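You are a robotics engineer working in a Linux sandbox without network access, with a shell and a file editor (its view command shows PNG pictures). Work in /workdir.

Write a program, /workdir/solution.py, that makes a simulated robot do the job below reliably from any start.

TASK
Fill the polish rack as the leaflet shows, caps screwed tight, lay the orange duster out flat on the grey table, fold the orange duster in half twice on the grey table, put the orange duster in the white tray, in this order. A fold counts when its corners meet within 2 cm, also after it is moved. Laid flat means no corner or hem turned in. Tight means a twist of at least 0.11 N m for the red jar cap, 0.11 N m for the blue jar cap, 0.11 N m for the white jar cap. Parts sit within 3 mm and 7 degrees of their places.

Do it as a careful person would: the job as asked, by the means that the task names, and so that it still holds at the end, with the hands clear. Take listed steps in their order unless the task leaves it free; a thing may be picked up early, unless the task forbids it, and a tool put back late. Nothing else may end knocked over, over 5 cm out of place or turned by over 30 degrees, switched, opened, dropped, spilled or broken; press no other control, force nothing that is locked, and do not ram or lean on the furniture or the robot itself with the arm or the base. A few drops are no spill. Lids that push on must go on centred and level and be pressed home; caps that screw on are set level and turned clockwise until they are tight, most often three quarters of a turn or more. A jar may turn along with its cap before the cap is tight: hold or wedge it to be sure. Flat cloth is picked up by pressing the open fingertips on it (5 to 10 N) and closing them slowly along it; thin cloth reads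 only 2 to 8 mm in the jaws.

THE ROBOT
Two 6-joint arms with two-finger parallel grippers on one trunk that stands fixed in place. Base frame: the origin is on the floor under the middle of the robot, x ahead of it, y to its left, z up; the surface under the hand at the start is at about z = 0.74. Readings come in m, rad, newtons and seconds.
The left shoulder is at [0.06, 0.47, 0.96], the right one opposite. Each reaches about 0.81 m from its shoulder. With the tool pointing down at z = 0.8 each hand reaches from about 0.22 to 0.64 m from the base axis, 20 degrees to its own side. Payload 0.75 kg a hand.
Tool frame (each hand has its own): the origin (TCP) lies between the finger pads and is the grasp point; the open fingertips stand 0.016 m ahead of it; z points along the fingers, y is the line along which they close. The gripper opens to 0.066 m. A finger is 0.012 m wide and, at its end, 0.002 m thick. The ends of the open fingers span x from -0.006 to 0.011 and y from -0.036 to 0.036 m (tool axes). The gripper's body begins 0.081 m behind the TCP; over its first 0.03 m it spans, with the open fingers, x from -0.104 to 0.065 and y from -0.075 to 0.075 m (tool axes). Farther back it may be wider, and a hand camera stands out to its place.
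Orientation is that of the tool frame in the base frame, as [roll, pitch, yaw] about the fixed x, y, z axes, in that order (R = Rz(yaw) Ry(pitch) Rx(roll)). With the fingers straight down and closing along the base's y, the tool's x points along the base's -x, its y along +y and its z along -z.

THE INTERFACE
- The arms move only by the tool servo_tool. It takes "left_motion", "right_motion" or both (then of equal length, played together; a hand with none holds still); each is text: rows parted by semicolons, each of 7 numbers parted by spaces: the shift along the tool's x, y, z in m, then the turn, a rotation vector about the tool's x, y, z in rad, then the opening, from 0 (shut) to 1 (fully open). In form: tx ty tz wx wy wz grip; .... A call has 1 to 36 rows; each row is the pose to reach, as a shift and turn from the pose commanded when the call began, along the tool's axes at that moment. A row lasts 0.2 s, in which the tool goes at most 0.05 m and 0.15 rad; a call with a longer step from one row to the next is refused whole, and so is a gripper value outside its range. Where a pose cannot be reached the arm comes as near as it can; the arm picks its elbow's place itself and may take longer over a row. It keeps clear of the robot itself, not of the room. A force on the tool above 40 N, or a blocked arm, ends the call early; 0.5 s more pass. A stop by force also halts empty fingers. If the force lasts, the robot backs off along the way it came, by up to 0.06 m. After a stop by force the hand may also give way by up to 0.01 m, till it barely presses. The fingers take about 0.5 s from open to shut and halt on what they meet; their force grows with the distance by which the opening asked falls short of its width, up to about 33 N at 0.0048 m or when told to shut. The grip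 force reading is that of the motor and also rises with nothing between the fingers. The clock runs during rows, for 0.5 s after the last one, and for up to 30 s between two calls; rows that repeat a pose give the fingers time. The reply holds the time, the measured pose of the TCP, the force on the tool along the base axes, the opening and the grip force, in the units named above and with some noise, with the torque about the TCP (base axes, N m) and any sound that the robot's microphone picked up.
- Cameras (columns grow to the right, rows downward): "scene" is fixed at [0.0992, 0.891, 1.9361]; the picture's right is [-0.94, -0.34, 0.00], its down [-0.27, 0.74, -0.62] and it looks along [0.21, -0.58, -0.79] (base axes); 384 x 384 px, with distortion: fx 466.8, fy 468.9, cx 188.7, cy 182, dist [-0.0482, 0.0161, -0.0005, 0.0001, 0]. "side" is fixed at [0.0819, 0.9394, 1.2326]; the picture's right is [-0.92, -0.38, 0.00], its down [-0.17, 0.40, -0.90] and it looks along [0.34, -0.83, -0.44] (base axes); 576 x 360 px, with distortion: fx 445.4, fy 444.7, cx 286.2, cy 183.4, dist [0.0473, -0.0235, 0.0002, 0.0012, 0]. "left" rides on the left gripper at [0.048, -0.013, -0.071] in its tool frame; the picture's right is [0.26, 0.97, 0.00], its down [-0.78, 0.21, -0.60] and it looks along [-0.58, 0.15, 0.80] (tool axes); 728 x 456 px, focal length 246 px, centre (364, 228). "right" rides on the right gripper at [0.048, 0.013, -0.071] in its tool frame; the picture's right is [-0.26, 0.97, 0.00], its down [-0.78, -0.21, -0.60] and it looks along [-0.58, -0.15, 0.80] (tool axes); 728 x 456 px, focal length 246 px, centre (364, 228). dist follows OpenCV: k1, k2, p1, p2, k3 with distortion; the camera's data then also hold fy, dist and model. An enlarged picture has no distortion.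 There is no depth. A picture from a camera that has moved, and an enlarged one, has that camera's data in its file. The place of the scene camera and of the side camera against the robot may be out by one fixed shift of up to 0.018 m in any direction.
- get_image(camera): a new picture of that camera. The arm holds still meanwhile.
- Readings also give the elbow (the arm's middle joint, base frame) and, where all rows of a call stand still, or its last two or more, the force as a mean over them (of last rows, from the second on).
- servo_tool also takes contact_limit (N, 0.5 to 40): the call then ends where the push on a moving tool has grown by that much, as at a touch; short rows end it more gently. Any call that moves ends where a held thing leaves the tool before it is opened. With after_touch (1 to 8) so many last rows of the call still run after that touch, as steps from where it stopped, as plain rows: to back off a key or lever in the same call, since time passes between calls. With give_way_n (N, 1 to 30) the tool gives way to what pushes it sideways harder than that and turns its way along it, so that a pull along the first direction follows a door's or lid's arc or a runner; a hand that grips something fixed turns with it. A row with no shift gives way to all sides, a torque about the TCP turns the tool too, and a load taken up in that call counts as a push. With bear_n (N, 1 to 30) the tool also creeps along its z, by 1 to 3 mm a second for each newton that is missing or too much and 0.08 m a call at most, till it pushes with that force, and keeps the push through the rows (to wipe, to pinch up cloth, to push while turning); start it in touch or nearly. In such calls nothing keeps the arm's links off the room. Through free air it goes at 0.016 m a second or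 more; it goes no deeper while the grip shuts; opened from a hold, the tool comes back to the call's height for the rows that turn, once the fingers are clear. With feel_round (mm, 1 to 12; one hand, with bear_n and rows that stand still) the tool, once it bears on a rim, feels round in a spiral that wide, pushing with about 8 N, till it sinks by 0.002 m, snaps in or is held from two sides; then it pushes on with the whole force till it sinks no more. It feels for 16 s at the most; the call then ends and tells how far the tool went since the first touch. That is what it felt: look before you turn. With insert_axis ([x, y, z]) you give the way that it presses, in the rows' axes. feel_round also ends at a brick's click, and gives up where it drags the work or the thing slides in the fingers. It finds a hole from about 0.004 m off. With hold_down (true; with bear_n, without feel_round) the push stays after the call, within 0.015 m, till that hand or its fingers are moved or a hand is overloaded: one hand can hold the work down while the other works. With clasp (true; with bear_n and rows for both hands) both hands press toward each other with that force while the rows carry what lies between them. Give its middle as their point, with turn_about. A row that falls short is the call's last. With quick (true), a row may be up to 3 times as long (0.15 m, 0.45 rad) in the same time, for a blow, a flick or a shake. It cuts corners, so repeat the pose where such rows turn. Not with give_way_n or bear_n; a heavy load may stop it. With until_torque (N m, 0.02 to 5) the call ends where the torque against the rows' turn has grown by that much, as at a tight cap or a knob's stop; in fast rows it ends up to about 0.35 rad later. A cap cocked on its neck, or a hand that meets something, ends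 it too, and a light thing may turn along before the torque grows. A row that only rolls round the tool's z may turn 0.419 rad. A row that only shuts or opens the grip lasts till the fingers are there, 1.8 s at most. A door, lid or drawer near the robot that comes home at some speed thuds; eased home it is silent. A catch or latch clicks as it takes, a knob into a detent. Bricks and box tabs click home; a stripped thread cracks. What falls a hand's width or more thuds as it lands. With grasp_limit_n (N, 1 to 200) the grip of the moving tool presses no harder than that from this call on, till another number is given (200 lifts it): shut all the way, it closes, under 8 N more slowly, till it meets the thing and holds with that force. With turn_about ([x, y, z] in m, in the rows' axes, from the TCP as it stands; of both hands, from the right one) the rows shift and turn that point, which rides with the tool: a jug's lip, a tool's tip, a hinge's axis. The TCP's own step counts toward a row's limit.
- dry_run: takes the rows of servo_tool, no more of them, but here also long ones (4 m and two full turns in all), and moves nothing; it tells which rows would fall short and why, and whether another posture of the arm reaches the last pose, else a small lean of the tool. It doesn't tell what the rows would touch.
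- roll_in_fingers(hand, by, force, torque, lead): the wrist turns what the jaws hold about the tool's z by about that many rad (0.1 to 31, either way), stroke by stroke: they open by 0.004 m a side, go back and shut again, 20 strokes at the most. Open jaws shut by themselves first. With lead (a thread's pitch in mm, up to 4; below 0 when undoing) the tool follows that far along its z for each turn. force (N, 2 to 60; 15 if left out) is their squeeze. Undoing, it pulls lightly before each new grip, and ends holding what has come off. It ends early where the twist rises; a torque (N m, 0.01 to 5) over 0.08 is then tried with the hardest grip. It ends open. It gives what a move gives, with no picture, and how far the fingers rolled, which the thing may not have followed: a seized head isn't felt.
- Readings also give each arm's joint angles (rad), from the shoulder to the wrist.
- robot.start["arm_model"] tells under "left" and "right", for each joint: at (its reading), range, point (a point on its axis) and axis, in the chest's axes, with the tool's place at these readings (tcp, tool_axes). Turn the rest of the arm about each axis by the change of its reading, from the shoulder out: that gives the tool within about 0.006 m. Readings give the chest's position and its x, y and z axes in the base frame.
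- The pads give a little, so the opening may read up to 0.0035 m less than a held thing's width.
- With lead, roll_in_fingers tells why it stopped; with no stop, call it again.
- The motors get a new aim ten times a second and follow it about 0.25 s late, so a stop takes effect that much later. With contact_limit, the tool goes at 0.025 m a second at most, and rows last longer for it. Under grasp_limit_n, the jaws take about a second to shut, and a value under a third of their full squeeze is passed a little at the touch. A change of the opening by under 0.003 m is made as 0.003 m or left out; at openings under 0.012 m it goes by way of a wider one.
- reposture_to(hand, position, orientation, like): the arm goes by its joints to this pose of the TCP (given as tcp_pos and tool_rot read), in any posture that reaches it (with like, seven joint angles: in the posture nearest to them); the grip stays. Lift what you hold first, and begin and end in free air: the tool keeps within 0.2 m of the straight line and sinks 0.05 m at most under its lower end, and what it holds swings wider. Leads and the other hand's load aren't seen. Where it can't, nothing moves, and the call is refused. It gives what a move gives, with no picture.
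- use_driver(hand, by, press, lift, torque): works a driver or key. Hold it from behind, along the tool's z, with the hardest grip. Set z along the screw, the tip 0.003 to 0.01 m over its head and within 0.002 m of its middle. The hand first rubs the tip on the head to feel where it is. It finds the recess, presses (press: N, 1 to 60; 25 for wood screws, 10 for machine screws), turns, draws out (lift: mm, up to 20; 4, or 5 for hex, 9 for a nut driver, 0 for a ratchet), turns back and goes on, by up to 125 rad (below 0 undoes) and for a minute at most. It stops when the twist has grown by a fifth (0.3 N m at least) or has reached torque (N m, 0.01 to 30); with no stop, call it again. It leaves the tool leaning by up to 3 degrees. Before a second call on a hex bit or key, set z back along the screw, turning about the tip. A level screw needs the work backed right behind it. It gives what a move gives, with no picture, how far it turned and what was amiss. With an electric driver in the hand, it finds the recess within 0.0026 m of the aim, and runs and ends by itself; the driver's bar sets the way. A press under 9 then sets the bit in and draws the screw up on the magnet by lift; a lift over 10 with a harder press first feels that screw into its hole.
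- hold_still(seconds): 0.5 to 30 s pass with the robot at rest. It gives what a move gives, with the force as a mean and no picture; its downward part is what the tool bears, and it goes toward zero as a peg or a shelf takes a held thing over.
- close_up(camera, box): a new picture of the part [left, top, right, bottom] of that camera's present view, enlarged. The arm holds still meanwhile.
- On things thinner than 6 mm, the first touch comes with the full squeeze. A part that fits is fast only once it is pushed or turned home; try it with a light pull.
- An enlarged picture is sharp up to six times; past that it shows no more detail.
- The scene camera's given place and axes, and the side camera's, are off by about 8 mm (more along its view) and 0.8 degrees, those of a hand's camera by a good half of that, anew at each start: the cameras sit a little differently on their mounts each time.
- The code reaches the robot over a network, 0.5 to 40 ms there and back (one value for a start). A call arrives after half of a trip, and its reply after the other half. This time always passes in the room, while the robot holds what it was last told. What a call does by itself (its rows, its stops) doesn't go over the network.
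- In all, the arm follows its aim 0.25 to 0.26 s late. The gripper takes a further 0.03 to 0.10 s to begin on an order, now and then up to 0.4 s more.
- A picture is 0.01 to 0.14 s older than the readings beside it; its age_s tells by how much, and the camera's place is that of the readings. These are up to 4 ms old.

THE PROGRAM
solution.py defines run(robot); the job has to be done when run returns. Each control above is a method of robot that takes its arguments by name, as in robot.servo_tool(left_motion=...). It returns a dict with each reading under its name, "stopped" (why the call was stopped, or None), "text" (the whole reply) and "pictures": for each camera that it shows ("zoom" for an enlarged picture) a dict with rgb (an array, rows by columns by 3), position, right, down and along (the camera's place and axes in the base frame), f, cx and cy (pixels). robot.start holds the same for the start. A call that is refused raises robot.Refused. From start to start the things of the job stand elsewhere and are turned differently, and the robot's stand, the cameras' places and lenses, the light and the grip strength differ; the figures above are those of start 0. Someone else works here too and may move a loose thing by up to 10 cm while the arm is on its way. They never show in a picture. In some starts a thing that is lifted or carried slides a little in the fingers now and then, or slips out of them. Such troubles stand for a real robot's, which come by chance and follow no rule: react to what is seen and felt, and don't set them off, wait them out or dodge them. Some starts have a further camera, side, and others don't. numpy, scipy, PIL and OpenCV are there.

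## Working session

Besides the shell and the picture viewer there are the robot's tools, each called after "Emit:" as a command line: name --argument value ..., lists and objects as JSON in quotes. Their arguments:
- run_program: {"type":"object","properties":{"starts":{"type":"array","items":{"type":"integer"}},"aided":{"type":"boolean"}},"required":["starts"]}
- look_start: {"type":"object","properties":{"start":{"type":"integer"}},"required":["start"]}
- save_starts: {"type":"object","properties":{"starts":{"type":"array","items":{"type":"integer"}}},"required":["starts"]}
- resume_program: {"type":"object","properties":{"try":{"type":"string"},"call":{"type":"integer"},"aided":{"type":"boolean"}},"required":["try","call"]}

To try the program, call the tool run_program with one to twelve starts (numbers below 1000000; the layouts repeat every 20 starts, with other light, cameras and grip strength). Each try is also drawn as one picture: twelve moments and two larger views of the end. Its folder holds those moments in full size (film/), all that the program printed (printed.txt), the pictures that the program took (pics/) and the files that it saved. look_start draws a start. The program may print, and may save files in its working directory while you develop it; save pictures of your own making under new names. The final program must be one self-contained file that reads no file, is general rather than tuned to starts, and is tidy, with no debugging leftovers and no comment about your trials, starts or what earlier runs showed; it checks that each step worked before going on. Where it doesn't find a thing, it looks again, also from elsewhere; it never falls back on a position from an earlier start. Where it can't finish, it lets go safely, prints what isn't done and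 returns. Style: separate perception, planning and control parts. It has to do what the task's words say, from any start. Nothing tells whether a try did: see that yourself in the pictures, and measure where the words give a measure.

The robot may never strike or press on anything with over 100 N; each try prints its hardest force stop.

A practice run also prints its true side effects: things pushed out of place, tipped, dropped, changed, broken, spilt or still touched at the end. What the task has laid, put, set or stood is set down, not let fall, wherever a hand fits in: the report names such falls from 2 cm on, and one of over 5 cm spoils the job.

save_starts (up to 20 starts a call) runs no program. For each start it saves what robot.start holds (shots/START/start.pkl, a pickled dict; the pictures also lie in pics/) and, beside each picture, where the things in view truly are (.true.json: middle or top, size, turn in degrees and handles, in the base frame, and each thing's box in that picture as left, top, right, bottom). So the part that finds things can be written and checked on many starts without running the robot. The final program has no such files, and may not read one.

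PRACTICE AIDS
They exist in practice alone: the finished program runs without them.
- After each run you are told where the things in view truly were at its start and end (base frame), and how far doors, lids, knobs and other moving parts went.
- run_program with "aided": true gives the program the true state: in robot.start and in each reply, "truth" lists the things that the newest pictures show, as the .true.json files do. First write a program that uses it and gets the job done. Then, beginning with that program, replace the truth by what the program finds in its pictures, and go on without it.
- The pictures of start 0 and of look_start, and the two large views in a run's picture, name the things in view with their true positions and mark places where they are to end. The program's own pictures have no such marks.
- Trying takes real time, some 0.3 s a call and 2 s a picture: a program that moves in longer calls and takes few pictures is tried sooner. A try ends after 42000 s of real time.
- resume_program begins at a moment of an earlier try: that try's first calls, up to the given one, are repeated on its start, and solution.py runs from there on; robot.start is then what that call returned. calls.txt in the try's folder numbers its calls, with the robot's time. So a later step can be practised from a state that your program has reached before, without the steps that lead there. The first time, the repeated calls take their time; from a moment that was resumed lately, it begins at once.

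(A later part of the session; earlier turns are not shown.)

View /workdir/view/m.png

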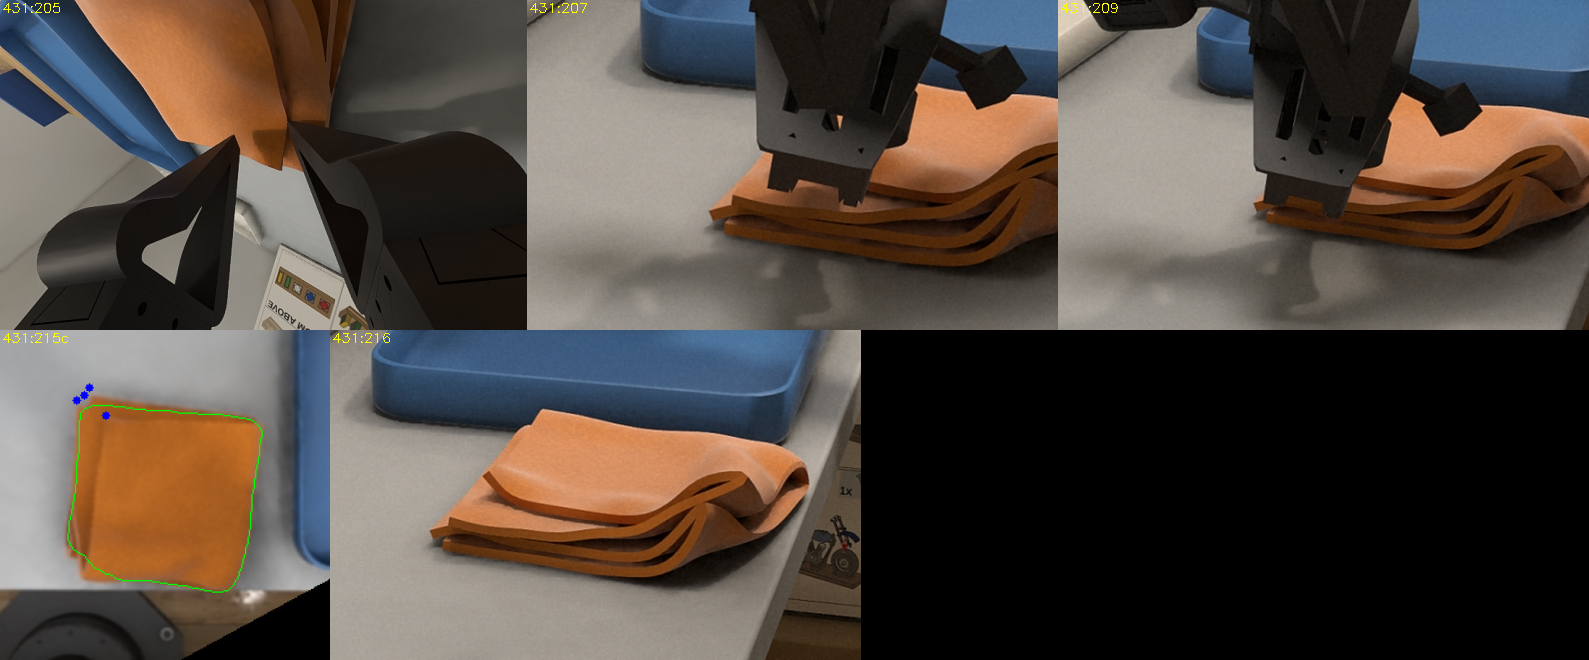

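```bash
cd /workdir && wc -l src/*.py && cat dev/l_cloth_job_v9.py
```

```text
   126 src/a_geometry.py
   269 src/b_control.py
   293 src/c_views.py
    71 src/d_rack.py
   157 src/e_parts.py
    39 src/f_table.py
   128 src/g_cloth.py
    75 src/h_plan.py
   123 src/i_grips.py
   121 src/i_hands.py
    82 src/j_job.py
   271 src/k_rack_job.py
   384 src/l_cloth_job.py
  2139 total
RIDGE_E, ALONG, INNER, WIDTH2, TILT2, SHORT, ASIDE, END_Z, END_LEAN, TOW_H = 0.002, 0.05, 0.034, 0.048, 0.4, 0.032, 0.004, 0.022, 0.6, 0.055
MAT_SIZE = (0.27, 0.29, MAT - TABLE)
# The hands' way when they lay the duster down, as distance to go and height: its lower hem is dragged out first.
DRAW = [(0.275, 0.235), (0.235, 0.215), (0.19, 0.19), (0.15, 0.15), (0.11, 0.11), (0.075, 0.075), (0.04, 0.04), (0.0, 0.016)]
# The same for the duster that hangs from its middle line, with the hands' lean.
DRAW_DOUBLED = [(0.2, 0.146, 0.21), (0.16, 0.124, 0.32), (0.11, 0.096, 0.42), (0.07, 0.071, 0.56), (0.035, 0.043, 0.7), (0.0, 0.016, 0.7)]


class DusterWork:
    """Lays the duster out flat between the mat and the dish, folds it twice and puts it in the tray."""

    def __init__(self, bench):
        self.bench, self.body = bench, bench.body
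        self.left, self.right = self.arms = bench.body.arms
        self.mat = self.edge = self.front = self.homes = self.trail = None

    def boxes(self):
        placed = [(self.bench.rack, RACK_SIZE), (self.bench.rack @ pose(position=POCKET_X * X), (0.046, 0.245, 0.068)),
                  (self.mat, MAT_SIZE), (self.bench.dish, DISH.size), (self.bench.tray, TRAY.size)]
        return [box for box in placed if box[0] is not None]

    def zone(self):
        return along_outline(rectangle(self.front[0] + SIDE / 2, self.front[1], 0.32, 0.3, TABLE), 0.05)[0]

    def free_corner(self):
        """Where the table's near edge meets the line of the mat's right edge."""
        for side, aside in itertools.product((None, X, -Y), (0.23, 0.3)):
            start = at_height(self.bench.rack[:3, 3], TABLE) - [0.13, aside - 0.04, 0]
            view = self.bench.view_of(self.left, start + rectangle(-0.06, 0.02, 0.24, 0.2, 0), side)
            runs = [bare_run(view, start, direction) for direction in (-X, Y)]
            if None not in runs and 0.05 < runs[0] < 0.3 and runs[1] < aside - 0.04:
                return start + [-runs[0], runs[1], 0]
        raise Setback("the free part of the table was not found")

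    def slide(self, pattern, frame, goal):
        """Takes the dish or the tray by its right wall and slides it to a goal; returns where it then stands."""
        for _ in range(3):
            ahead = heading(wrap(bearing(frame[:3, 0]), 2 * np.pi / pattern.turns))
            turn = wrap(bearing(goal[:3, 0]) - bearing(ahead), 2 * np.pi / pattern.turns)
            if norm((goal - frame)[:2, 3]) < 0.018 and abs(turn) < 0.09:
                break
            motion = pose(rot(turn * Z), at_height(goal[:3, 3] - rot(turn * Z) @ frame[:3, 3], 0))
            inward = np.cross(Z, ahead)
            inner = at_height(frame[:3, 3] - (pattern.size[1] / 2 - 0.018) * inward - 0.06 * ahead, TABLE + 0.011)
            options = pinch_stances(self.right, inner, inward, 0, 0.032, [], turn)
            hold = min(options, key=lambda option: option[0] + 9 * (not usable(self.right, motion @ option[1], [])))[1]
            self.hover({self.right: hold}, 0.06, 0.032)
            self.body.move({self.right: hold}, speed=0.06, rest=1)
            self.body.set_grip([self.right], 0, grasp_limit_n=25)
            self.body.move({self.right: shifted(hold, 0.004 * Z)}, speed=0.03, pressing=True)
            self.body.move({self.right: shifted(motion @ hold, 0.004 * Z)}, speed=0.06, turn_rate=0.25, pressing=True)
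            self.body.move({self.right: motion @ hold}, speed=0.03, rest=1, pressing=True)
            self.body.set_grip([self.right], 0.024)
            self.withdraw({self.right: UPRIGHT})
            frame = self.bench.locate(pattern, goal[:3, 3])
        return frame

    def make_room(self):
        """Finds the place for the duster, and slides the dish aside if that is too narrow."""
        self.edge, mat_side = self.free_corner()[:2]
        self.mat = pose(position=[self.edge + 0.21, mat_side + MAT_SIZE[1] / 2, TABLE])
        self.bench.dish = self.bench.locate(DISH, self.bench.dish[:3, 3])
        self.bench.tray = self.bench.locate(TRAY, [self.edge + 0.39, mat_side - 0.52, TABLE])
        self.homes = self.bench.dish, self.bench.tray
        left_side = min(mat_side, 0.23)
        x, y = self.bench.dish[:2, 3]
        if apply(self.bench.dish, DISH.box())[:, 1].max() > left_side - 0.375:
            aside = pose(position=[min(x, self.edge + 0.135), left_side - 0.4 - DISH.size[1] / 2, TABLE])
            self.bench.dish = self.slide(DISH, self.bench.dish, aside)
        y = left_side - 0.2
        farthest = min(arm.shoulder[0] + np.sqrt(0.67 ** 2 - (abs(y - arm.shoulder[1]) - SIDE / 2) ** 2) for arm in self.arms)
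        self.front = np.array([max(self.edge + 0.03, min(0.33, farthest - SIDE)), y, TABLE])

    def put_back(self):
        """Slides the tray and the dish to where they stood."""
        dish, tray = self.homes
        self.bench.tray = self.slide(TRAY, self.bench.locate(TRAY, self.bench.tray[:3, 3]), tray)
        self.bench.dish = self.slide(DISH, self.bench.locate(DISH, self.bench.dish[:3, 3]), dish)
        if max(norm((frame - home)[:2, 3]) for frame, home in zip((self.bench.dish, self.bench.tray), self.homes)) > 0.04:
            raise Setback("the dish or the tray is not back in its place")

    def survey(self, points=None, z=TABLE + THICKNESS):
        """The duster's outline, from views of both hands, until all of it has been seen."""
        points, views = self.zone() if points is None else points, []
        for arm in [self.right, self.left] * 3:
            if norm((np.mean(points, axis=0) - arm.shoulder)[:2]) < 0.78:
                views.append(self.bench.view_of(arm, points))
            spread = Spread(views, z) if views else None
            if spread is None or spread.area < 0.1 * SIDE ** 2:
                points = along_outline(rectangle(self.front[0] + 0.2, 0.25 * arm.sense, 0.4, 0.5, TABLE), 0.06)[0]
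            elif len(views) > 1 and not len(spread.unseen):
                return spread
            else:
                points = np.vstack([spread.unseen[::3], spread.outline[::100 if len(spread.unseen) else 20]])
        if spread.area < 0.1 * SIDE ** 2:
            raise Setback("the duster was not found")
        return spread

    def glide(self, ways, **options):
        """Takes the fingertips through waypoints, each a point with a yaw and the lean that is wished there."""
        paths = {arm: [] for arm in ways}
        for waypoints in zip(*ways.values()):
            options_now = {arm: stances(arm, *waypoint, self.boxes(), 60 if len(ways) > 1 else 1)
                           for arm, waypoint in zip(ways, waypoints)}
            for arm, frame in cheapest(options_now)[0].items():
                paths[arm].append(frame)
        for _ in range(3):
            stopped = self.body.follow(paths, **options)
            if not stopped:
                return
            if "left the tool" not in stopped:
                break
            self.check_hold(ways)
            passed = np.argmin([norm(frame[:3, 3] - arm.tool[:3, 3]) for frame in paths[arm]])
            paths = {arm: frames[passed:] for arm, frames in paths.items()}
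        raise Setback("a move with the duster was cut short")

    def withdraw(self, aways):
        """Takes the hands up and a little to the side."""
        self.glide({arm: [(tip_of(arm.tool) + step, yaw_of(arm.tool), lean_of(arm.tool))
                          for step in (0.015 * away + 0.02 * Z, 0.025 * away + 0.08 * Z)] for arm, away in aways.items()}, speed=0.12)

    def hover(self, goals, height=0.06, opening=FULL_OPENING):
        others = {arm: parking(arm) for arm in self.arms if arm not in goals}
        self.body.move({arm: shifted(frame, height * Z) for arm, frame in goals.items()} | others, grip=opening / FULL_OPENING)

    def pinch(self, goals, width, depth, thickest):
        """Presses the open fingertips down and closes them slowly along the cloth."""
        goals = {arm: shifted(frame, (TABLE - apply(frame, [[0, y, FINGERTIP] for y in (-width / 2, width / 2)])[:, 2].min()) * Z)
                 for arm, frame in goals.items()}
        self.body.move({arm: shifted(frame, 0.03 * Z) for arm, frame in goals.items()}, speed=0.1, grip=width / FULL_OPENING)
        self.body.move({arm: shifted(frame, 0.012 * Z) for arm, frame in goals.items()}, speed=0.08, rest=1)
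        for arm, frame in goals.items():
            self.body.line_up(arm, FINGERTIP * Z, tip_of(frame), -Z, 0.0015)
        self.body.move({arm: shifted(frame, -depth * Z) for arm, frame in goals.items()}, speed=0.05, rest=1, pressing=True)
        closing = [[0, 0, 0, 0, 0, 0, gap / FULL_OPENING] for gap in [*np.arange(width - 0.008, 0.012, -0.008), 0, 0]]
        if self.body.servo({arm: closing for arm in goals}, grasp_limit_n=FULL_FORCE)["stopped"]:
            self.body.set_grip(list(goals), 0)
        self.check_hold(goals, thickest)

    def check_hold(self, arms, thickest=0.03):
        for arm in arms:
            if not 0.0012 < arm.opening < thickest:
                raise Setback(f"the {arm.side} hand has no good hold of the duster")

    def let_go(self):
        """Lowers what the hands hold onto the table, opens them and lifts them clear."""
        holding = [arm for arm in self.arms if arm.grip == 0 and arm.opening > 0.0012 and tip_of(arm.tool)[2] > TABLE + 0.05]
        with contextlib.suppress(Setback):
            if holding:
                self.glide({arm: [(within_reach(arm, at_height(tip_of(arm.tool), TABLE + 0.045)), yaw_of(arm.tool), lean_of(arm.tool))]
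                            for arm in holding}, speed=0.1)
        self.body.set_grip(self.arms, 0.045)
        for arm in self.arms:
            with contextlib.suppress(Setback):
                if tip_of(arm.tool)[2] < TABLE + 0.08:
                    self.withdraw({arm: -0.5 * arm.sense * Y})

    def draw_out(self, arm):
        """Lifts the duster by the hand that holds it, and lays it down in a line that runs away from the robot."""
        yaw = yaw_of(arm.tool)

        def over(x, z):
            return within_reach(arm, self.front + [x + 0.01, arm.sense * (0.08 - 0.55 * x), z]), yaw, UPRIGHT

        self.glide({arm: [(at_height(tip_of(arm.tool), TABLE + height), yaw, UPRIGHT) for height in (0.2, 0.38)]})
        self.check_hold([arm])
        self.glide({arm: [over(0.03, 0.38)]}, rest=2)
        self.glide({arm: [over(*step) for step in ((0.05, 0.3), (0.1, 0.22), (0.15, 0.14), (0.21, 0.07), (0.26, 0.035))]}, speed=0.15)
        self.body.set_grip([arm], 0.035)
        self.withdraw({arm: UPRIGHT})

    def take_from(self, box, attempt):
        """Takes the duster out of the dish or the tray, if it lies there; later attempts reach deeper, nearer its middle."""
        heap = Spread([self.bench.view_of(self.right, apply(box, DISH.box(0.04)))], TABLE + 0.03)
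        if heap.area < 0.05 * SIDE ** 2 or np.abs(apply(inv(box), heap.centre)[:2]).max() > 0.11:
            return False
        outward = heap.outline[np.argmax(norm(heap.outline - heap.centre))] - heap.centre
        local = np.clip(apply(inv(box), heap.centre + 0.4 * 0.6 ** attempt * outward), -0.062, 0.062)
        tip = at_height(apply(box, local), TABLE + max(0.005, 0.011 - 0.003 * attempt))
        goals = cheapest({self.right: pinch_stances(self.right, tip, np.cross(outward, Z), 0.8, 0, self.boxes()[:2])})[0]
        self.hover(goals, 0.09, 0.05)
        self.body.move(goals, speed=0.06, pressing=True)
        self.body.set_grip([self.right], 0, 4, grasp_limit_n=FULL_FORCE)
        self.check_hold(goals)
        self.draw_out(self.right)
        return True

    def take_by_one_hand(self, spread):
        """Pinches the likeliest corner in reach, or else the duster's middle, and draws the duster out from there."""
        indices, likeness = spread.tips()
        handles = [spread.handle(index, True) for index in indices[np.argsort(-likeness)][:3]] + [(at_height(spread.centre, TABLE), Y, 1.5)]
        for handle in handles:
            arm = min(self.arms, key=lambda arm: norm(arm.shoulder - handle[0]))
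            try:
                goals = cheapest({arm: pinch_stances(arm, *handle, PINCH_WIDTH, self.boxes(), 0, (0, 0.15))})[0]
            except Setback:
                continue
            self.hover(goals)
            self.pinch(goals, PINCH_WIDTH, 0.005, 0.04)
            return self.draw_out(arm)
        raise Setback("the duster lies out of reach")

    def lay_by_hem(self, goals, length, offset):
        """Lifts the duster by a hem in both hands, lets it hang out, and draws it onto the table toward the robot."""
        self.hover(goals)
        self.pinch(goals, PINCH_WIDTH, 0.005, 0.014)
        tips, yaws = {arm: tip_of(arm.tool) for arm in goals}, {arm: yaw_of(arm.tool) for arm in goals}
        span, middle = tips[self.left] - tips[self.right], sum(tips.values()) / 2
        turn, height = wrap(np.pi / 2 - bearing(span)), 0.29 if abs(offset) < 0.01 else 0.33
        twists = {arm: wrap(np.pi / 2 - yaws[arm] - turn, np.pi) + 0.2 * arm.sense for arm in goals}

        def waypoint(arm, centre, share=1.0, landing=0.0):
            gap = norm(span) + min(1, 3 * share) * max(0, length - norm(span))
            toward = arm.sense * heading(bearing(span) + share * turn)
            lean = (0.35 * share + 4 * max(0, 0.21 - gap)) * toward
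            return (centre - gap / 2 * toward, yaws[arm] + share * turn + (share + landing) / 2 * twists[arm],
                    lean + landing * (0.65 * heading(0.2 * arm.sense) - 0.35 * toward))

        end = self.front + [0.014, offset, 0]
        run = min(within_reach(arm, waypoint(arm, end + [0.3, 0, height])[0])[0] for arm in goals) - end[0]
        top = end + [run, 0, height]
        lift = [(middle + (top - middle) * [share ** 2, share ** 2, np.sin(share * np.pi / 2)], share) for share in np.arange(1, 8) / 7]
        self.glide({arm: [waypoint(arm, *step) for step in lift] for arm in goals}, speed=0.15, rest=3)
        self.check_hold(goals)
        draw = [(end + [x * run / 0.3, 0, z], 1, min(1, 1.15 - 4 * x)) for x, z in DRAW]
        self.glide({arm: [waypoint(arm, *step) for step in draw] for arm in goals}, speed=0.12)
        self.open_on_table({arm: -heading(0.2 * arm.sense) for arm in goals})

    def open_on_table(self, aways):
        """Opens the hands that have laid a hem down, and draws them back over it."""
        self.body.move({arm: shifted(arm.tool, 0.004 * Z) for arm in aways}, speed=0.02, grip=0.035 / FULL_OPENING, rest=2)
        self.withdraw(aways)

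    def lies_ready(self, spread):
        """Whether the duster lies flat on the bare table, and near enough to its place for both hands."""
        return (spread.is_rectangle(SIDE, SIDE, 0.011) and abs(bearing(spread.axis(X))) < 0.4
                and clearance(spread.outline, self.boxes()) > 0.004 and spread.outline[:, 0].min() > self.edge
                and norm((spread.centre - self.front - SIDE / 2 * X)[:2]) < 0.055)

    def spread_out(self):
        """Takes the duster from where it is and lays it out again and again, until it is flat."""
        boxes, takes, failed = [self.bench.dish], 0, False
        for attempt in range(20):
            try:
                if boxes and self.take_from(boxes[0], takes):
                    takes = 0
                boxes = []
                spread = self.survey()
                if self.lies_ready(spread):
                    return spread
                boxes = [box for box in (self.bench.dish, self.bench.tray) if np.abs(apply(inv(box), spread.centre)[:2]).max() < 0.1]
                plan = not boxes and not failed and plan_hem_pinch(self.arms, spread, self.boxes())
                if plan:
                    self.lay_by_hem(*plan)
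                elif not boxes:
                    self.take_by_one_hand(spread)
                failed = False
            except Setback as setback:
                print(f"Trying again, as {setback}.")
                takes, failed = takes + bool(boxes), not failed
                self.let_go()
        raise Setback("the duster would not lie flat")

    def fold_once(self, spread):
        """Pinches up the middle line with both hands, so that the halves hang side by side, and lays them down."""
        far_left, far_right, near_left, near_right = corners = spread.corners()
        leftward = unit(far_left + near_left - far_right - near_right)
        away = np.cross(leftward, Z)
        middle, turn = at_height(corners.mean(axis=0) + RIDGE_E * away, TABLE), -bearing(away)
        goals = cheapest({arm: pinch_stances(arm, middle - 0.105 * arm.sense * leftward + PINCH_WIDTH / 2 * away, away, 0,
                                             PINCH_WIDTH, self.boxes(), turn) for arm in self.arms})[0]
        self.hover(goals)
        self.pinch(goals, PINCH_WIDTH, 0.004, 0.012)
        tips, yaws = {arm: tip_of(arm.tool) for arm in goals}, {arm: yaw_of(arm.tool) for arm in goals}
        span, end = norm(tips[self.left] - tips[self.right]), np.array([max(0.315, self.edge + 0.025), self.front[1] + 0.028, TABLE])

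        def waypoint(arm, x, z, lean):
            return within_reach(arm, end + [x, -arm.sense * span / 2, z]), yaws[arm] + turn, lean * X + 0.3 * arm.sense * Y

        self.glide({arm: [(at_height(tips[arm], TABLE + z), yaws[arm], lean_of(arm.tool)) for z in (0.06, 0.15)] for arm in goals}, speed=0.1)
        self.check_hold(goals)
        self.glide({arm: [waypoint(arm, 0.2, 0.16, 0.21)] for arm in goals}, speed=0.12, rest=2)
        self.glide({arm: [waypoint(arm, *step) for step in DRAW_DOUBLED] for arm in goals}, speed=0.1)
        self.open_on_table({arm: -X for arm in goals})
        return end + SIDE / 4 * X

    def far_left_corner(self, expected):
        """The far left corner of the folded duster and the way its far hem runs, as the left hand sees them."""
        around = expected + rectangle(-0.06, -0.02, 0.2, 0.14, 0)
        for side in (Y, None):
            self.body.move({self.left: vantage(self.left, around, side)}, grip=1, rest=1)
            end = Spread([self.body.look(self.left)], TABLE + 0.007).left_end(expected)
            if end is not None:
                self.body.move({self.left: parking(self.left)})
                return end
        raise Setback("the left end of the duster is not where it was")

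    def fold_twice(self, strip):
        """Pinches the right end, draws the duster toward that arm's side, and takes this end over to the other one."""
        arm, (far_left, far_right, near_left, near_right) = self.right, strip.corners()
        way = unit(far_left + near_left - far_right - near_right)
        hem = strip.edge(far_right + ALONG * np.cross(Z, way), way)
        goals = cheapest({arm: pinch_stances(arm, at_height(hem + INNER * way, TABLE), way, 0, WIDTH2, self.boxes(), 0,
                                             (TILT2, 0.3, 0.2))})[0]
        self.hover(goals)
        self.pinch(goals, WIDTH2, 0.004, 0.009)
        tip, yaw, lean = tip_of(arm.tool), yaw_of(arm.tool), lean_of(arm.tool)
        room = strip.centre[1] - apply(self.bench.dish, DISH.box())[:, 1].max()
        back = np.clip(room - 0.065, 0, 0.16) * way
        self.glide({arm: [(tip + step, yaw, lean) for step in (0.04 * Z, 0.065 * Z - 0.4 * back, 0.08 * Z - back + 0.03 * way)]}, speed=0.1, rest=1)
        self.check_hold(goals)
        corner, onward = self.far_left_corner(far_left - back)
        start, end = tip - back, at_height(corner + (ALONG + ASIDE) * np.cross(Z, onward) - SHORT * onward, TABLE + END_Z)
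        turn = wrap(bearing(onward) - bearing(way))

        def waypoint(share):
            rise = 0.1 * (np.sin(np.pi * share) if share < 0.5 else 2 * np.sqrt(share * (1 - share)))
            return start + share * (end - start) + rise * Z, yaw + share * turn, (1 - share) * lean - share * END_LEAN * onward

        self.glide({arm: [waypoint(share) for share in (0.3, 0.45, 0.6, 0.7, 0.8, 0.9, 0.96)]}, speed=0.11)
        self.check_hold(goals)
        self.glide({arm: [waypoint(1)]}, speed=0.06)
        self.open_on_table({arm: onward})
        self.trail = np.cross(onward, Z)
        return corner - SIDE / 4 * (onward + self.trail)

    def shove(self, stack, turn, place):
        """Presses the open fingertips lightly on the folded duster, turns it and slides it to a place."""
        arm, start, end = self.right, at_height(stack.centre, TABLE + 0.011), at_height(place, TABLE + 0.011)
        way = [(start + share ** 2 * (end - start), arm.bearing_to(end) - turn * max(0, 1 - 1.8 * share), UPRIGHT) for share in np.linspace(0, 1, 8)]
        goals = cheapest({arm: stances(arm, *way[0], self.boxes(), 1)})[0]
        self.hover(goals, 0.05, 0.05)
        self.body.move({arm: shifted(goals[arm], 0.013 * Z)}, speed=0.08, rest=1)
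        self.body.move(goals, speed=0.03, rest=1, pressing=True)
        self.glide({arm: way[1:]}, speed=0.08, pressing=True)
        self.withdraw({arm: UPRIGHT})

    def tow(self, stack):
        """Lifts the duster by the crease of its first fold and draws it over the tray's left wall, so that it never hangs."""
        arm, tray = self.right, self.bench.tray
        crease = stack.edge(stack.centre - SIDE / 4 * self.trail, self.trail)
        goals = cheapest({arm: pinch_stances(arm, at_height(crease + 0.039 * self.trail, TABLE + 0.02), self.trail, 0, 0.05,
                                             self.boxes(), 0, (0.7, 0.6, 0.5))})[0]
        self.hover(goals)
        self.pinch(goals, 0.05, 0.002, 0.02)
        tip, yaw = at_height(tip_of(arm.tool), TABLE), yaw_of(arm.tool)
        ahead = heading(wrap(bearing(tray[:3, 0]), np.pi / 2))
        back = np.cross(Z, ahead)
        lane, turn = at_height(tray[:3, 3] - 0.015 * ahead, TABLE), wrap(bearing(back) - bearing(self.trail))
        steps = [(0.107, TOW_H), (0.05, TOW_H), (0.0, TOW_H - 0.008), (-0.045, 0.038), (-0.065, 0.03)]
        way = [(lane + y * back + z * Z, yaw + turn, 0.7 * back) for y, z in steps if y < (tip - lane) @ back]
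        self.glide({arm: [(tip + 0.04 * Z, yaw, 0.7 * self.trail), *way]}, speed=0.08)
        self.check_hold(goals)
        self.open_on_table({arm: -back})
        self.trail = back

    def survey_stack(self, place, z=TABLE):
        stack = self.survey(along_outline(rectangle(*place[:2], 0.2, 0.2, z), 0.04)[0], z + 3 * THICKNESS)
        self.trail = stack.axis(self.trail)
        return stack

    def put_away(self, stack):
        dish_far = apply(self.bench.dish, DISH.box())[:, 0].max()
        near = pose(rot(-0.1 * Z), [dish_far + 0.132, self.bench.dish[1, 3], TABLE])
        self.bench.tray = self.slide(TRAY, self.bench.locate(TRAY, self.bench.tray[:3, 3]), near)
        place = self.bench.tray[:3, 3] + [-0.04, 0.265, 0]
        place[0] = min(place[0], self.right.shoulder[0] + np.sqrt(0.645 ** 2 - (place[1] - self.right.shoulder[1]) ** 2))
        for _ in range(4):
            turn, off = wrap(np.pi / 2 - 0.1 - bearing(self.trail)), norm((stack.centre - place)[:2])
            if abs(turn) < 0.2 and off < 0.02:
                break
            self.shove(stack, turn, place)
            trail, self.trail = self.trail, rot(turn * Z) @ self.trail
            stack = self.survey_stack(place)
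            if off > 0.1 and norm((stack.centre - place)[:2]) > 0.8 * off:
                self.trail = stack.axis(trail)
        self.tow(stack)
        self.bench.tray = self.bench.locate(TRAY, self.bench.tray[:3, 3])
        return self.survey_stack(self.bench.tray[:3, 3], TABLE + 0.004)
```

```bash
cd /workdir && diff dev/l_cloth_job_v9.py src/l_cloth_job.py; cat src/i_hands.py; cat src/j_job.py
```

```text
1c1
< RIDGE_E, ALONG, INNER, WIDTH2, TILT2, SHORT, ASIDE, END_Z, END_LEAN, TOW_H = 0.002, 0.05, 0.034, 0.048, 0.4, 0.032, 0.004, 0.022, 0.6, 0.055
---
> RIDGE_E, ALONG, INNER, WIDTH2, SINK, TILT2, SHORT, ASIDE, END_Z, END_LEAN, TOW_H, PHI, DPHI = 0.002, 0.05, 0.008, 0.036, 0.0, 0.5, 0.028, 0.004, 0.02, 0.9, 0.055, 0.2, 0.0
127,128c127,128
<     def pinch(self, goals, width, depth, thickest):
<         """Presses the open fingertips down and closes them slowly along the cloth."""
---
>     def pinch(self, goals, width, depth, thickest, sink=0.0):
>         """Presses the open fingertips down and closes them slowly along the cloth; a tilted hand may sink meanwhile."""
136,137c136,138
<         closing = [[0, 0, 0, 0, 0, 0, gap / FULL_OPENING] for gap in [*np.arange(width - 0.008, 0.012, -0.008), 0, 0]]
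<         if self.body.servo({arm: closing for arm in goals}, grasp_limit_n=FULL_FORCE)["stopped"]:
---
>         closing = {arm: [[*-sink * (1 - gap / width) * arm.tool[2, :3], 0, 0, 0, gap / FULL_OPENING]
>                          for gap in [*np.arange(width - 0.008, 0.012, -0.008), 0, 0]] for arm in goals}
>         if self.body.servo(closing, grasp_limit_n=FULL_FORCE)["stopped"]:
300c301,304
<         """Pinches the right end, draws the duster toward that arm's side, and takes this end over to the other one."""
---
>         """Pinches the right end, draws the duster toward that arm's side, and takes this end over to the other one.
> 
>         The hand turns over with the hem as far as it can, since the two layers shift on each other wherever they bend instead.
>         """
304,305c308
<         goals = cheapest({arm: pinch_stances(arm, at_height(hem + INNER * way, TABLE), way, 0, WIDTH2, self.boxes(), 0,
<                                              (TILT2, 0.3, 0.2))})[0]
---
>         goals = {arm: at_tip(*tipped(arm, at_height(hem + INNER * way, TABLE + 0.012), way, TILT2, PHI, self.boxes()))}
307,308c310,311
<         self.pinch(goals, WIDTH2, 0.004, 0.009)
<         tip, yaw, lean = tip_of(arm.tool), yaw_of(arm.tool), lean_of(arm.tool)
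---
>         self.pinch(goals, WIDTH2, 0.004, 0.012, SINK)
>         tip, tilt = tip_of(arm.tool), np.arcsin(arm.tool[:3, 2] @ way)
310,311c313,315
<         back = np.clip(room - 0.065, 0, 0.16) * way
<         self.glide({arm: [(tip + step, yaw, lean) for step in (0.04 * Z, 0.065 * Z - 0.4 * back, 0.08 * Z - back + 0.03 * way)]}, speed=0.1, rest=1)
---
>         back = np.clip(room - 0.05, 0, 0.26) * unit(way + Y)
>         steps = (0.04 * Z, 0.065 * Z - 0.4 * back, 0.08 * Z - back + 0.03 * way)
>         self.glide({arm: [tipped(arm, tip + step, way, tilt * share, PHI, self.boxes()) for step, share in zip(steps, (1, 0.8, 0.5))]}, speed=0.1, rest=1)
315d318
<         turn = wrap(bearing(onward) - bearing(way))
319c322,323
<             return start + share * (end - start) + rise * Z, yaw + share * turn, (1 - share) * lean - share * END_LEAN * onward
---
>             return tipped(arm, start + share * (end - start) + rise * Z, unit(way + share * (onward - way)),
>                           np.interp(share, [0.15, 0.8], [0.5 * tilt, -END_LEAN]), PHI + share * DPHI, self.boxes())
# The hand as boxes in the tool's frame: the rail, the camera, the bracket, the wrist, the fingers' roots and their ends.
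HAND = np.array([[[-40, -78, -125], [40, 78, -81]], [[30, -30, -110], [66, 30, -65]], [[-112, -35, -180], [-30, 35, -95]],
                 [[-45, -45, -260], [45, 45, -125]], [[-16, -55, -81], [16, 55, -30]], [[-8, -35, -30], [8, 35, 16]]]) / 1000
HAND_SKIN = np.array([low + (high - low) * [a, b, c] for low, high in HAND for a in np.linspace(0, 1, 4)
                      for b in np.linspace(0, 1, 4) for c in (0, 0.5, 1) if {0, 1} & {a, b}])
LEANS = np.array(sorted(([a, b, 0] for a in np.arange(-15, 16) * 0.08 for b in np.arange(-15, 16) * 0.08), key=norm))
UPRIGHT = np.zeros(3)
PINCH_WIDTH = 0.042
STAND = (pose(), (0.35, 1.3, 0.855))


def tip_of(frame):
    return apply(frame, FINGERTIP * Z)


def yaw_of(frame):
    return bearing(-turning(frame[:3, 2], -Z) @ frame[:3, 0])


def lean_of(frame):
    """A level vector that points the way the fingers lean and is as long as the lean's angle."""
    return unit(frame[:3, 2] * [1, 1, 0]) * angle_between(frame[:3, 2], -Z)


def at_tip(tip, yaw, lean):
    turn = downward(yaw, norm(lean), bearing(lean))
    return pose(turn, tip - FINGERTIP * turn[:, 2])


def hand_gap(a, b):
    """The least distance between two hands."""
    points = np.vstack([apply(inv(a) @ b, HAND_SKIN), apply(inv(b) @ a, HAND_SKIN)])[:, None]
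    return norm(np.maximum(np.maximum(HAND[:, 0] - points, points - HAND[:, 1]), 0)).min()


def usable(arm, frame, boxes):
    """Whether a pose is in reach, with the wrist well bent and the hand clear of the robot's stand, the table and the boxes."""
    if not (arm.reaches(frame, 0.08) and arm.solve(frame)[4] > 0.3):
        return False
    body = apply(frame, HAND_SKIN[HAND_SKIN[:, 2] < -0.02])
    return body[:, 2].min() > TABLE + 0.004 and clearance(body, [STAND, *boxes]) > 0.008


def stances(arm, tip, yaw, lean, boxes, count=40):
    """The usable poses with the fingertips at a point that lean most nearly as wished, each with a cost."""
    frames = ((extra @ extra, at_tip(tip, yaw, lean + extra)) for extra in LEANS if norm(lean + extra) < 1.2)
    found = list(itertools.islice((option for option in frames if usable(arm, option[1], boxes)), count))
    if not found:
        raise Setback(f"the {arm.side} hand cannot reach {np.round(tip, 2)}")
    return found


def pinch_stances(arm, inner, inward, slack, width, boxes, turn=0.0, tilts=(0.0,)):
    """Poses with one fingertip at `inner` and the other outward of it, give or take `slack`, each with a cost.

    The wrist keeps room for a later `turn`. A tilt makes the fingers point that much inward.
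    """
    found = []
    for stray, half in itertools.product(np.unique(np.linspace(-slack, slack, 9)), (-np.pi / 2, np.pi / 2)):
        closing = heading(bearing(inward) + stray)
        tip, yaw = inner - width / 2 * closing, bearing(closing) + half
        roll = wrap(yaw - arm.bearing_to(tip))
        if clearance([inner, inner - width * closing], boxes) < 0.014:
            continue
        for lean, tilt in itertools.product(np.arange(-0.6, 0.95, 0.1), tilts) if max(abs(roll), abs(roll + turn)) < 2.4 else []:
            frame = at_tip(tip, yaw, lean * heading(yaw) + tilt * closing)
            if usable(arm, frame, boxes) and arm.reaches(shifted(frame, 0.06 * Z)):
                found.append((0.6 * stray ** 2 + 0.5 * lean ** 2 + 2 * abs(tilt - tilts[0]) + 0.05 * (abs(roll) + abs(roll + turn)), frame))
    if not found:
        raise Setback(f"the {arm.side} hand cannot pinch at {np.round(inner, 2)}")
    return found


def tipped(arm, tip, way, tilt, lean, boxes):
    """A waypoint at which the jaws close along a way and point along it by as much of a tilt as the arm can give them."""
    for share in np.linspace(1, 0, 21):
        frame = at_tip(tip, bearing(way) - np.pi / 2, lean * np.cross(way, Z))
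        frame[:3, :3] = rot(share * tilt * np.cross(way, Z)) @ frame[:3, :3]
        waypoint = tip, yaw_of(frame), lean_of(frame)
        if usable(arm, at_tip(*waypoint), boxes):
            break
    return waypoint


def within_reach(arm, point):
    """The point, or else the nearest one that the arm can hold its fingertips at."""
    outward = (point - arm.shoulder) * [1, 1, 0]
    return point - unit(outward) * max(0, norm(outward) - np.interp(point[2], [TABLE, TABLE + 0.2, TABLE + 0.4], [0.67, 0.75, 0.71]))


def cheapest(options):
    """From each arm's (cost, pose) options, the cheapest choice in which the hands keep apart; also gives its cost."""
    for choice in sorted(itertools.product(*options.values()), key=lambda choice: sum(cost for cost, _ in choice)):
        frames = [frame for _, frame in choice]
        if len(frames) == 1 or hand_gap(*frames) > 0.04:
            return dict(zip(options, frames)), sum(cost for cost, _ in choice)
    raise Setback("the hands would be in each other's way")


def plan_hem_pinch(arms, spread, boxes):
    """Chooses two places on the crumpled duster for the hands, if there are any.

    Returns the hands' poses, how far apart to draw them, and how far left of the hem's middle they then are.
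    """
    best = (0,)
    for merit, handles, length in spread.handle_pairs()[:8]:
        for sense in (1, -1):
            span = sense * (handles[0][0] - handles[1][0])
            turn = wrap(np.pi / 2 - bearing(span))
            if abs(turn) > 1.8 or merit < best[0]:
                continue
            try:
                frames, cost = cheapest({arm: pinch_stances(arm, *handle, PINCH_WIDTH, boxes, turn, (0, 0.15))
                                         for arm, handle in zip(arms, handles[::sense])})
            except Setback:
                continue
            offset = 0 if length else sense * max(0, 0.225 - norm(span)) / 2
            best = max(best, (merit * np.exp(-0.2 * cost - 0.05 * abs(turn)), frames, length, offset), key=lambda plan: plan[0])
    return best[1:]


# ======================================================================================
# The job
# ======================================================================================

class Bench:
    """Knows where the rack, the dish and the tray stand, and calibrates the arms on them."""

    def __init__(self, body):
        self.body = body
        self.rack = self.dish = self.tray = None

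    def view_of(self, arm, points, side=None):
        """A picture of the points from one hand, with the other one out of the way."""
        goals = {arm: vantage(arm, points, side)}
        for other in set(self.body.arms) - {arm}:
            if min(norm(other.tool[:3, 3] - place) for place in (goals[arm][:3, 3], np.mean(points, axis=0))) < 0.38:
                goals[other] = parking(other)
        self.body.move(goals, grip=1, rest=1)
        return self.body.look(arm)

    def search_rack(self, arm):
        for y, lean in ((0.35, 0.45), (0.35, 0.2), (0.15, 0.45), (0.55, 0.45), (0.35, 0.7), (-0.05, 0.6)):
            self.body.move({arm: pose(downward(0, lean), [0.36, y, TABLE + 0.28])}, grip=1, rest=2)
            guess = RACK.guesses(self.body.look(arm), [0.5, y, MAT], 0.28)[0]
            rack = RACK.spot(self.body.look(arm, apply(guess, RACK_OUTLINE), 0.04), guess)
            if rack is not None:
                self.rack = rack_pose(*rack[:2, 3], bearing(rack[:3, 0]))
                return
        raise Setback("the rack was not found")

    def locate(self, pattern, place):
        """Finds the dish or the tray near a place, or else farther off, and measures it from over its middle."""
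        for shift in ([0, 0, 0], [0, 0.15, 0], [0, -0.15, 0], [-0.12, 0, 0], [0.1, 0, 0]):
            centre = at_height(place, TABLE) + shift
            frame = find_tray(self.view_of(self.body.right, centre + pattern.box(0.05)), pattern, centre, 0.22)
            if frame is not None:
                frame = find_tray(self.view_of(self.body.right, apply(frame, pattern.box(0.015))), pattern, frame[:3, 3], 0.11)
            if frame is not None:
                return frame
        raise Setback(f"the {pattern.name} was not found")

    def sight(self, arm, pattern, frames, free, sightings):
        """Views a pattern from many postures; tells whether one set of the arm's errors explains nearly all views."""
        misfit, earlier = [], len(sightings)
        for tool in calibration_poses(arm, pattern, frames[pattern], 10 if pattern is RACK else 7):
            if arm.reaches(tool, 0):
                self.body.move({arm: tool}, rest=3)
                view = self.body.look(arm, apply(frames[pattern], pattern.marks), 0.025 if len(sightings) > 2 else 0.06)
                frame = pattern.spot(view, frames[pattern])
                if frame is not None:
                    sightings.append((view, pattern, view.project(apply(frame, pattern.marks))))
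                    misfit = calibrate(arm, sightings, frames, free)
        return len(sightings) - earlier >= (7 if pattern is RACK else 4) and np.sort(misfit)[-2] < 1.5

    def prepare_left(self):
        left, right = self.body.arms
        self.body.move({right: parking(right)})
        for _ in range(3):
            self.search_rack(left)
            frames = {RACK: self.rack}
            if self.sight(left, RACK, frames, RACK, []):
                self.rack = frames[RACK]
                return
        raise Setback("the left arm could not be calibrated")

    def prepare_right(self):
        """The rack ties the right arm to the left one, and the dish gives it its height over the table."""
        left, right = self.body.arms
        for _ in range(3):
            self.body.move({left: parking(left)})
            frames, sightings = {RACK: self.rack}, []
            if self.sight(right, RACK, frames, None, sightings):
                frames[DISH] = self.locate(DISH, right.shoulder + [0.35, 0.17, 0])
                if self.sight(right, DISH, frames, DISH, sightings):
                    self.dish = frames[DISH]
                    self.body.move({right: parking(right)})
                    return
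            self.body.move({right: parking(right)})
            self.search_rack(left)
        raise Setback("the right arm could not be calibrated")
```

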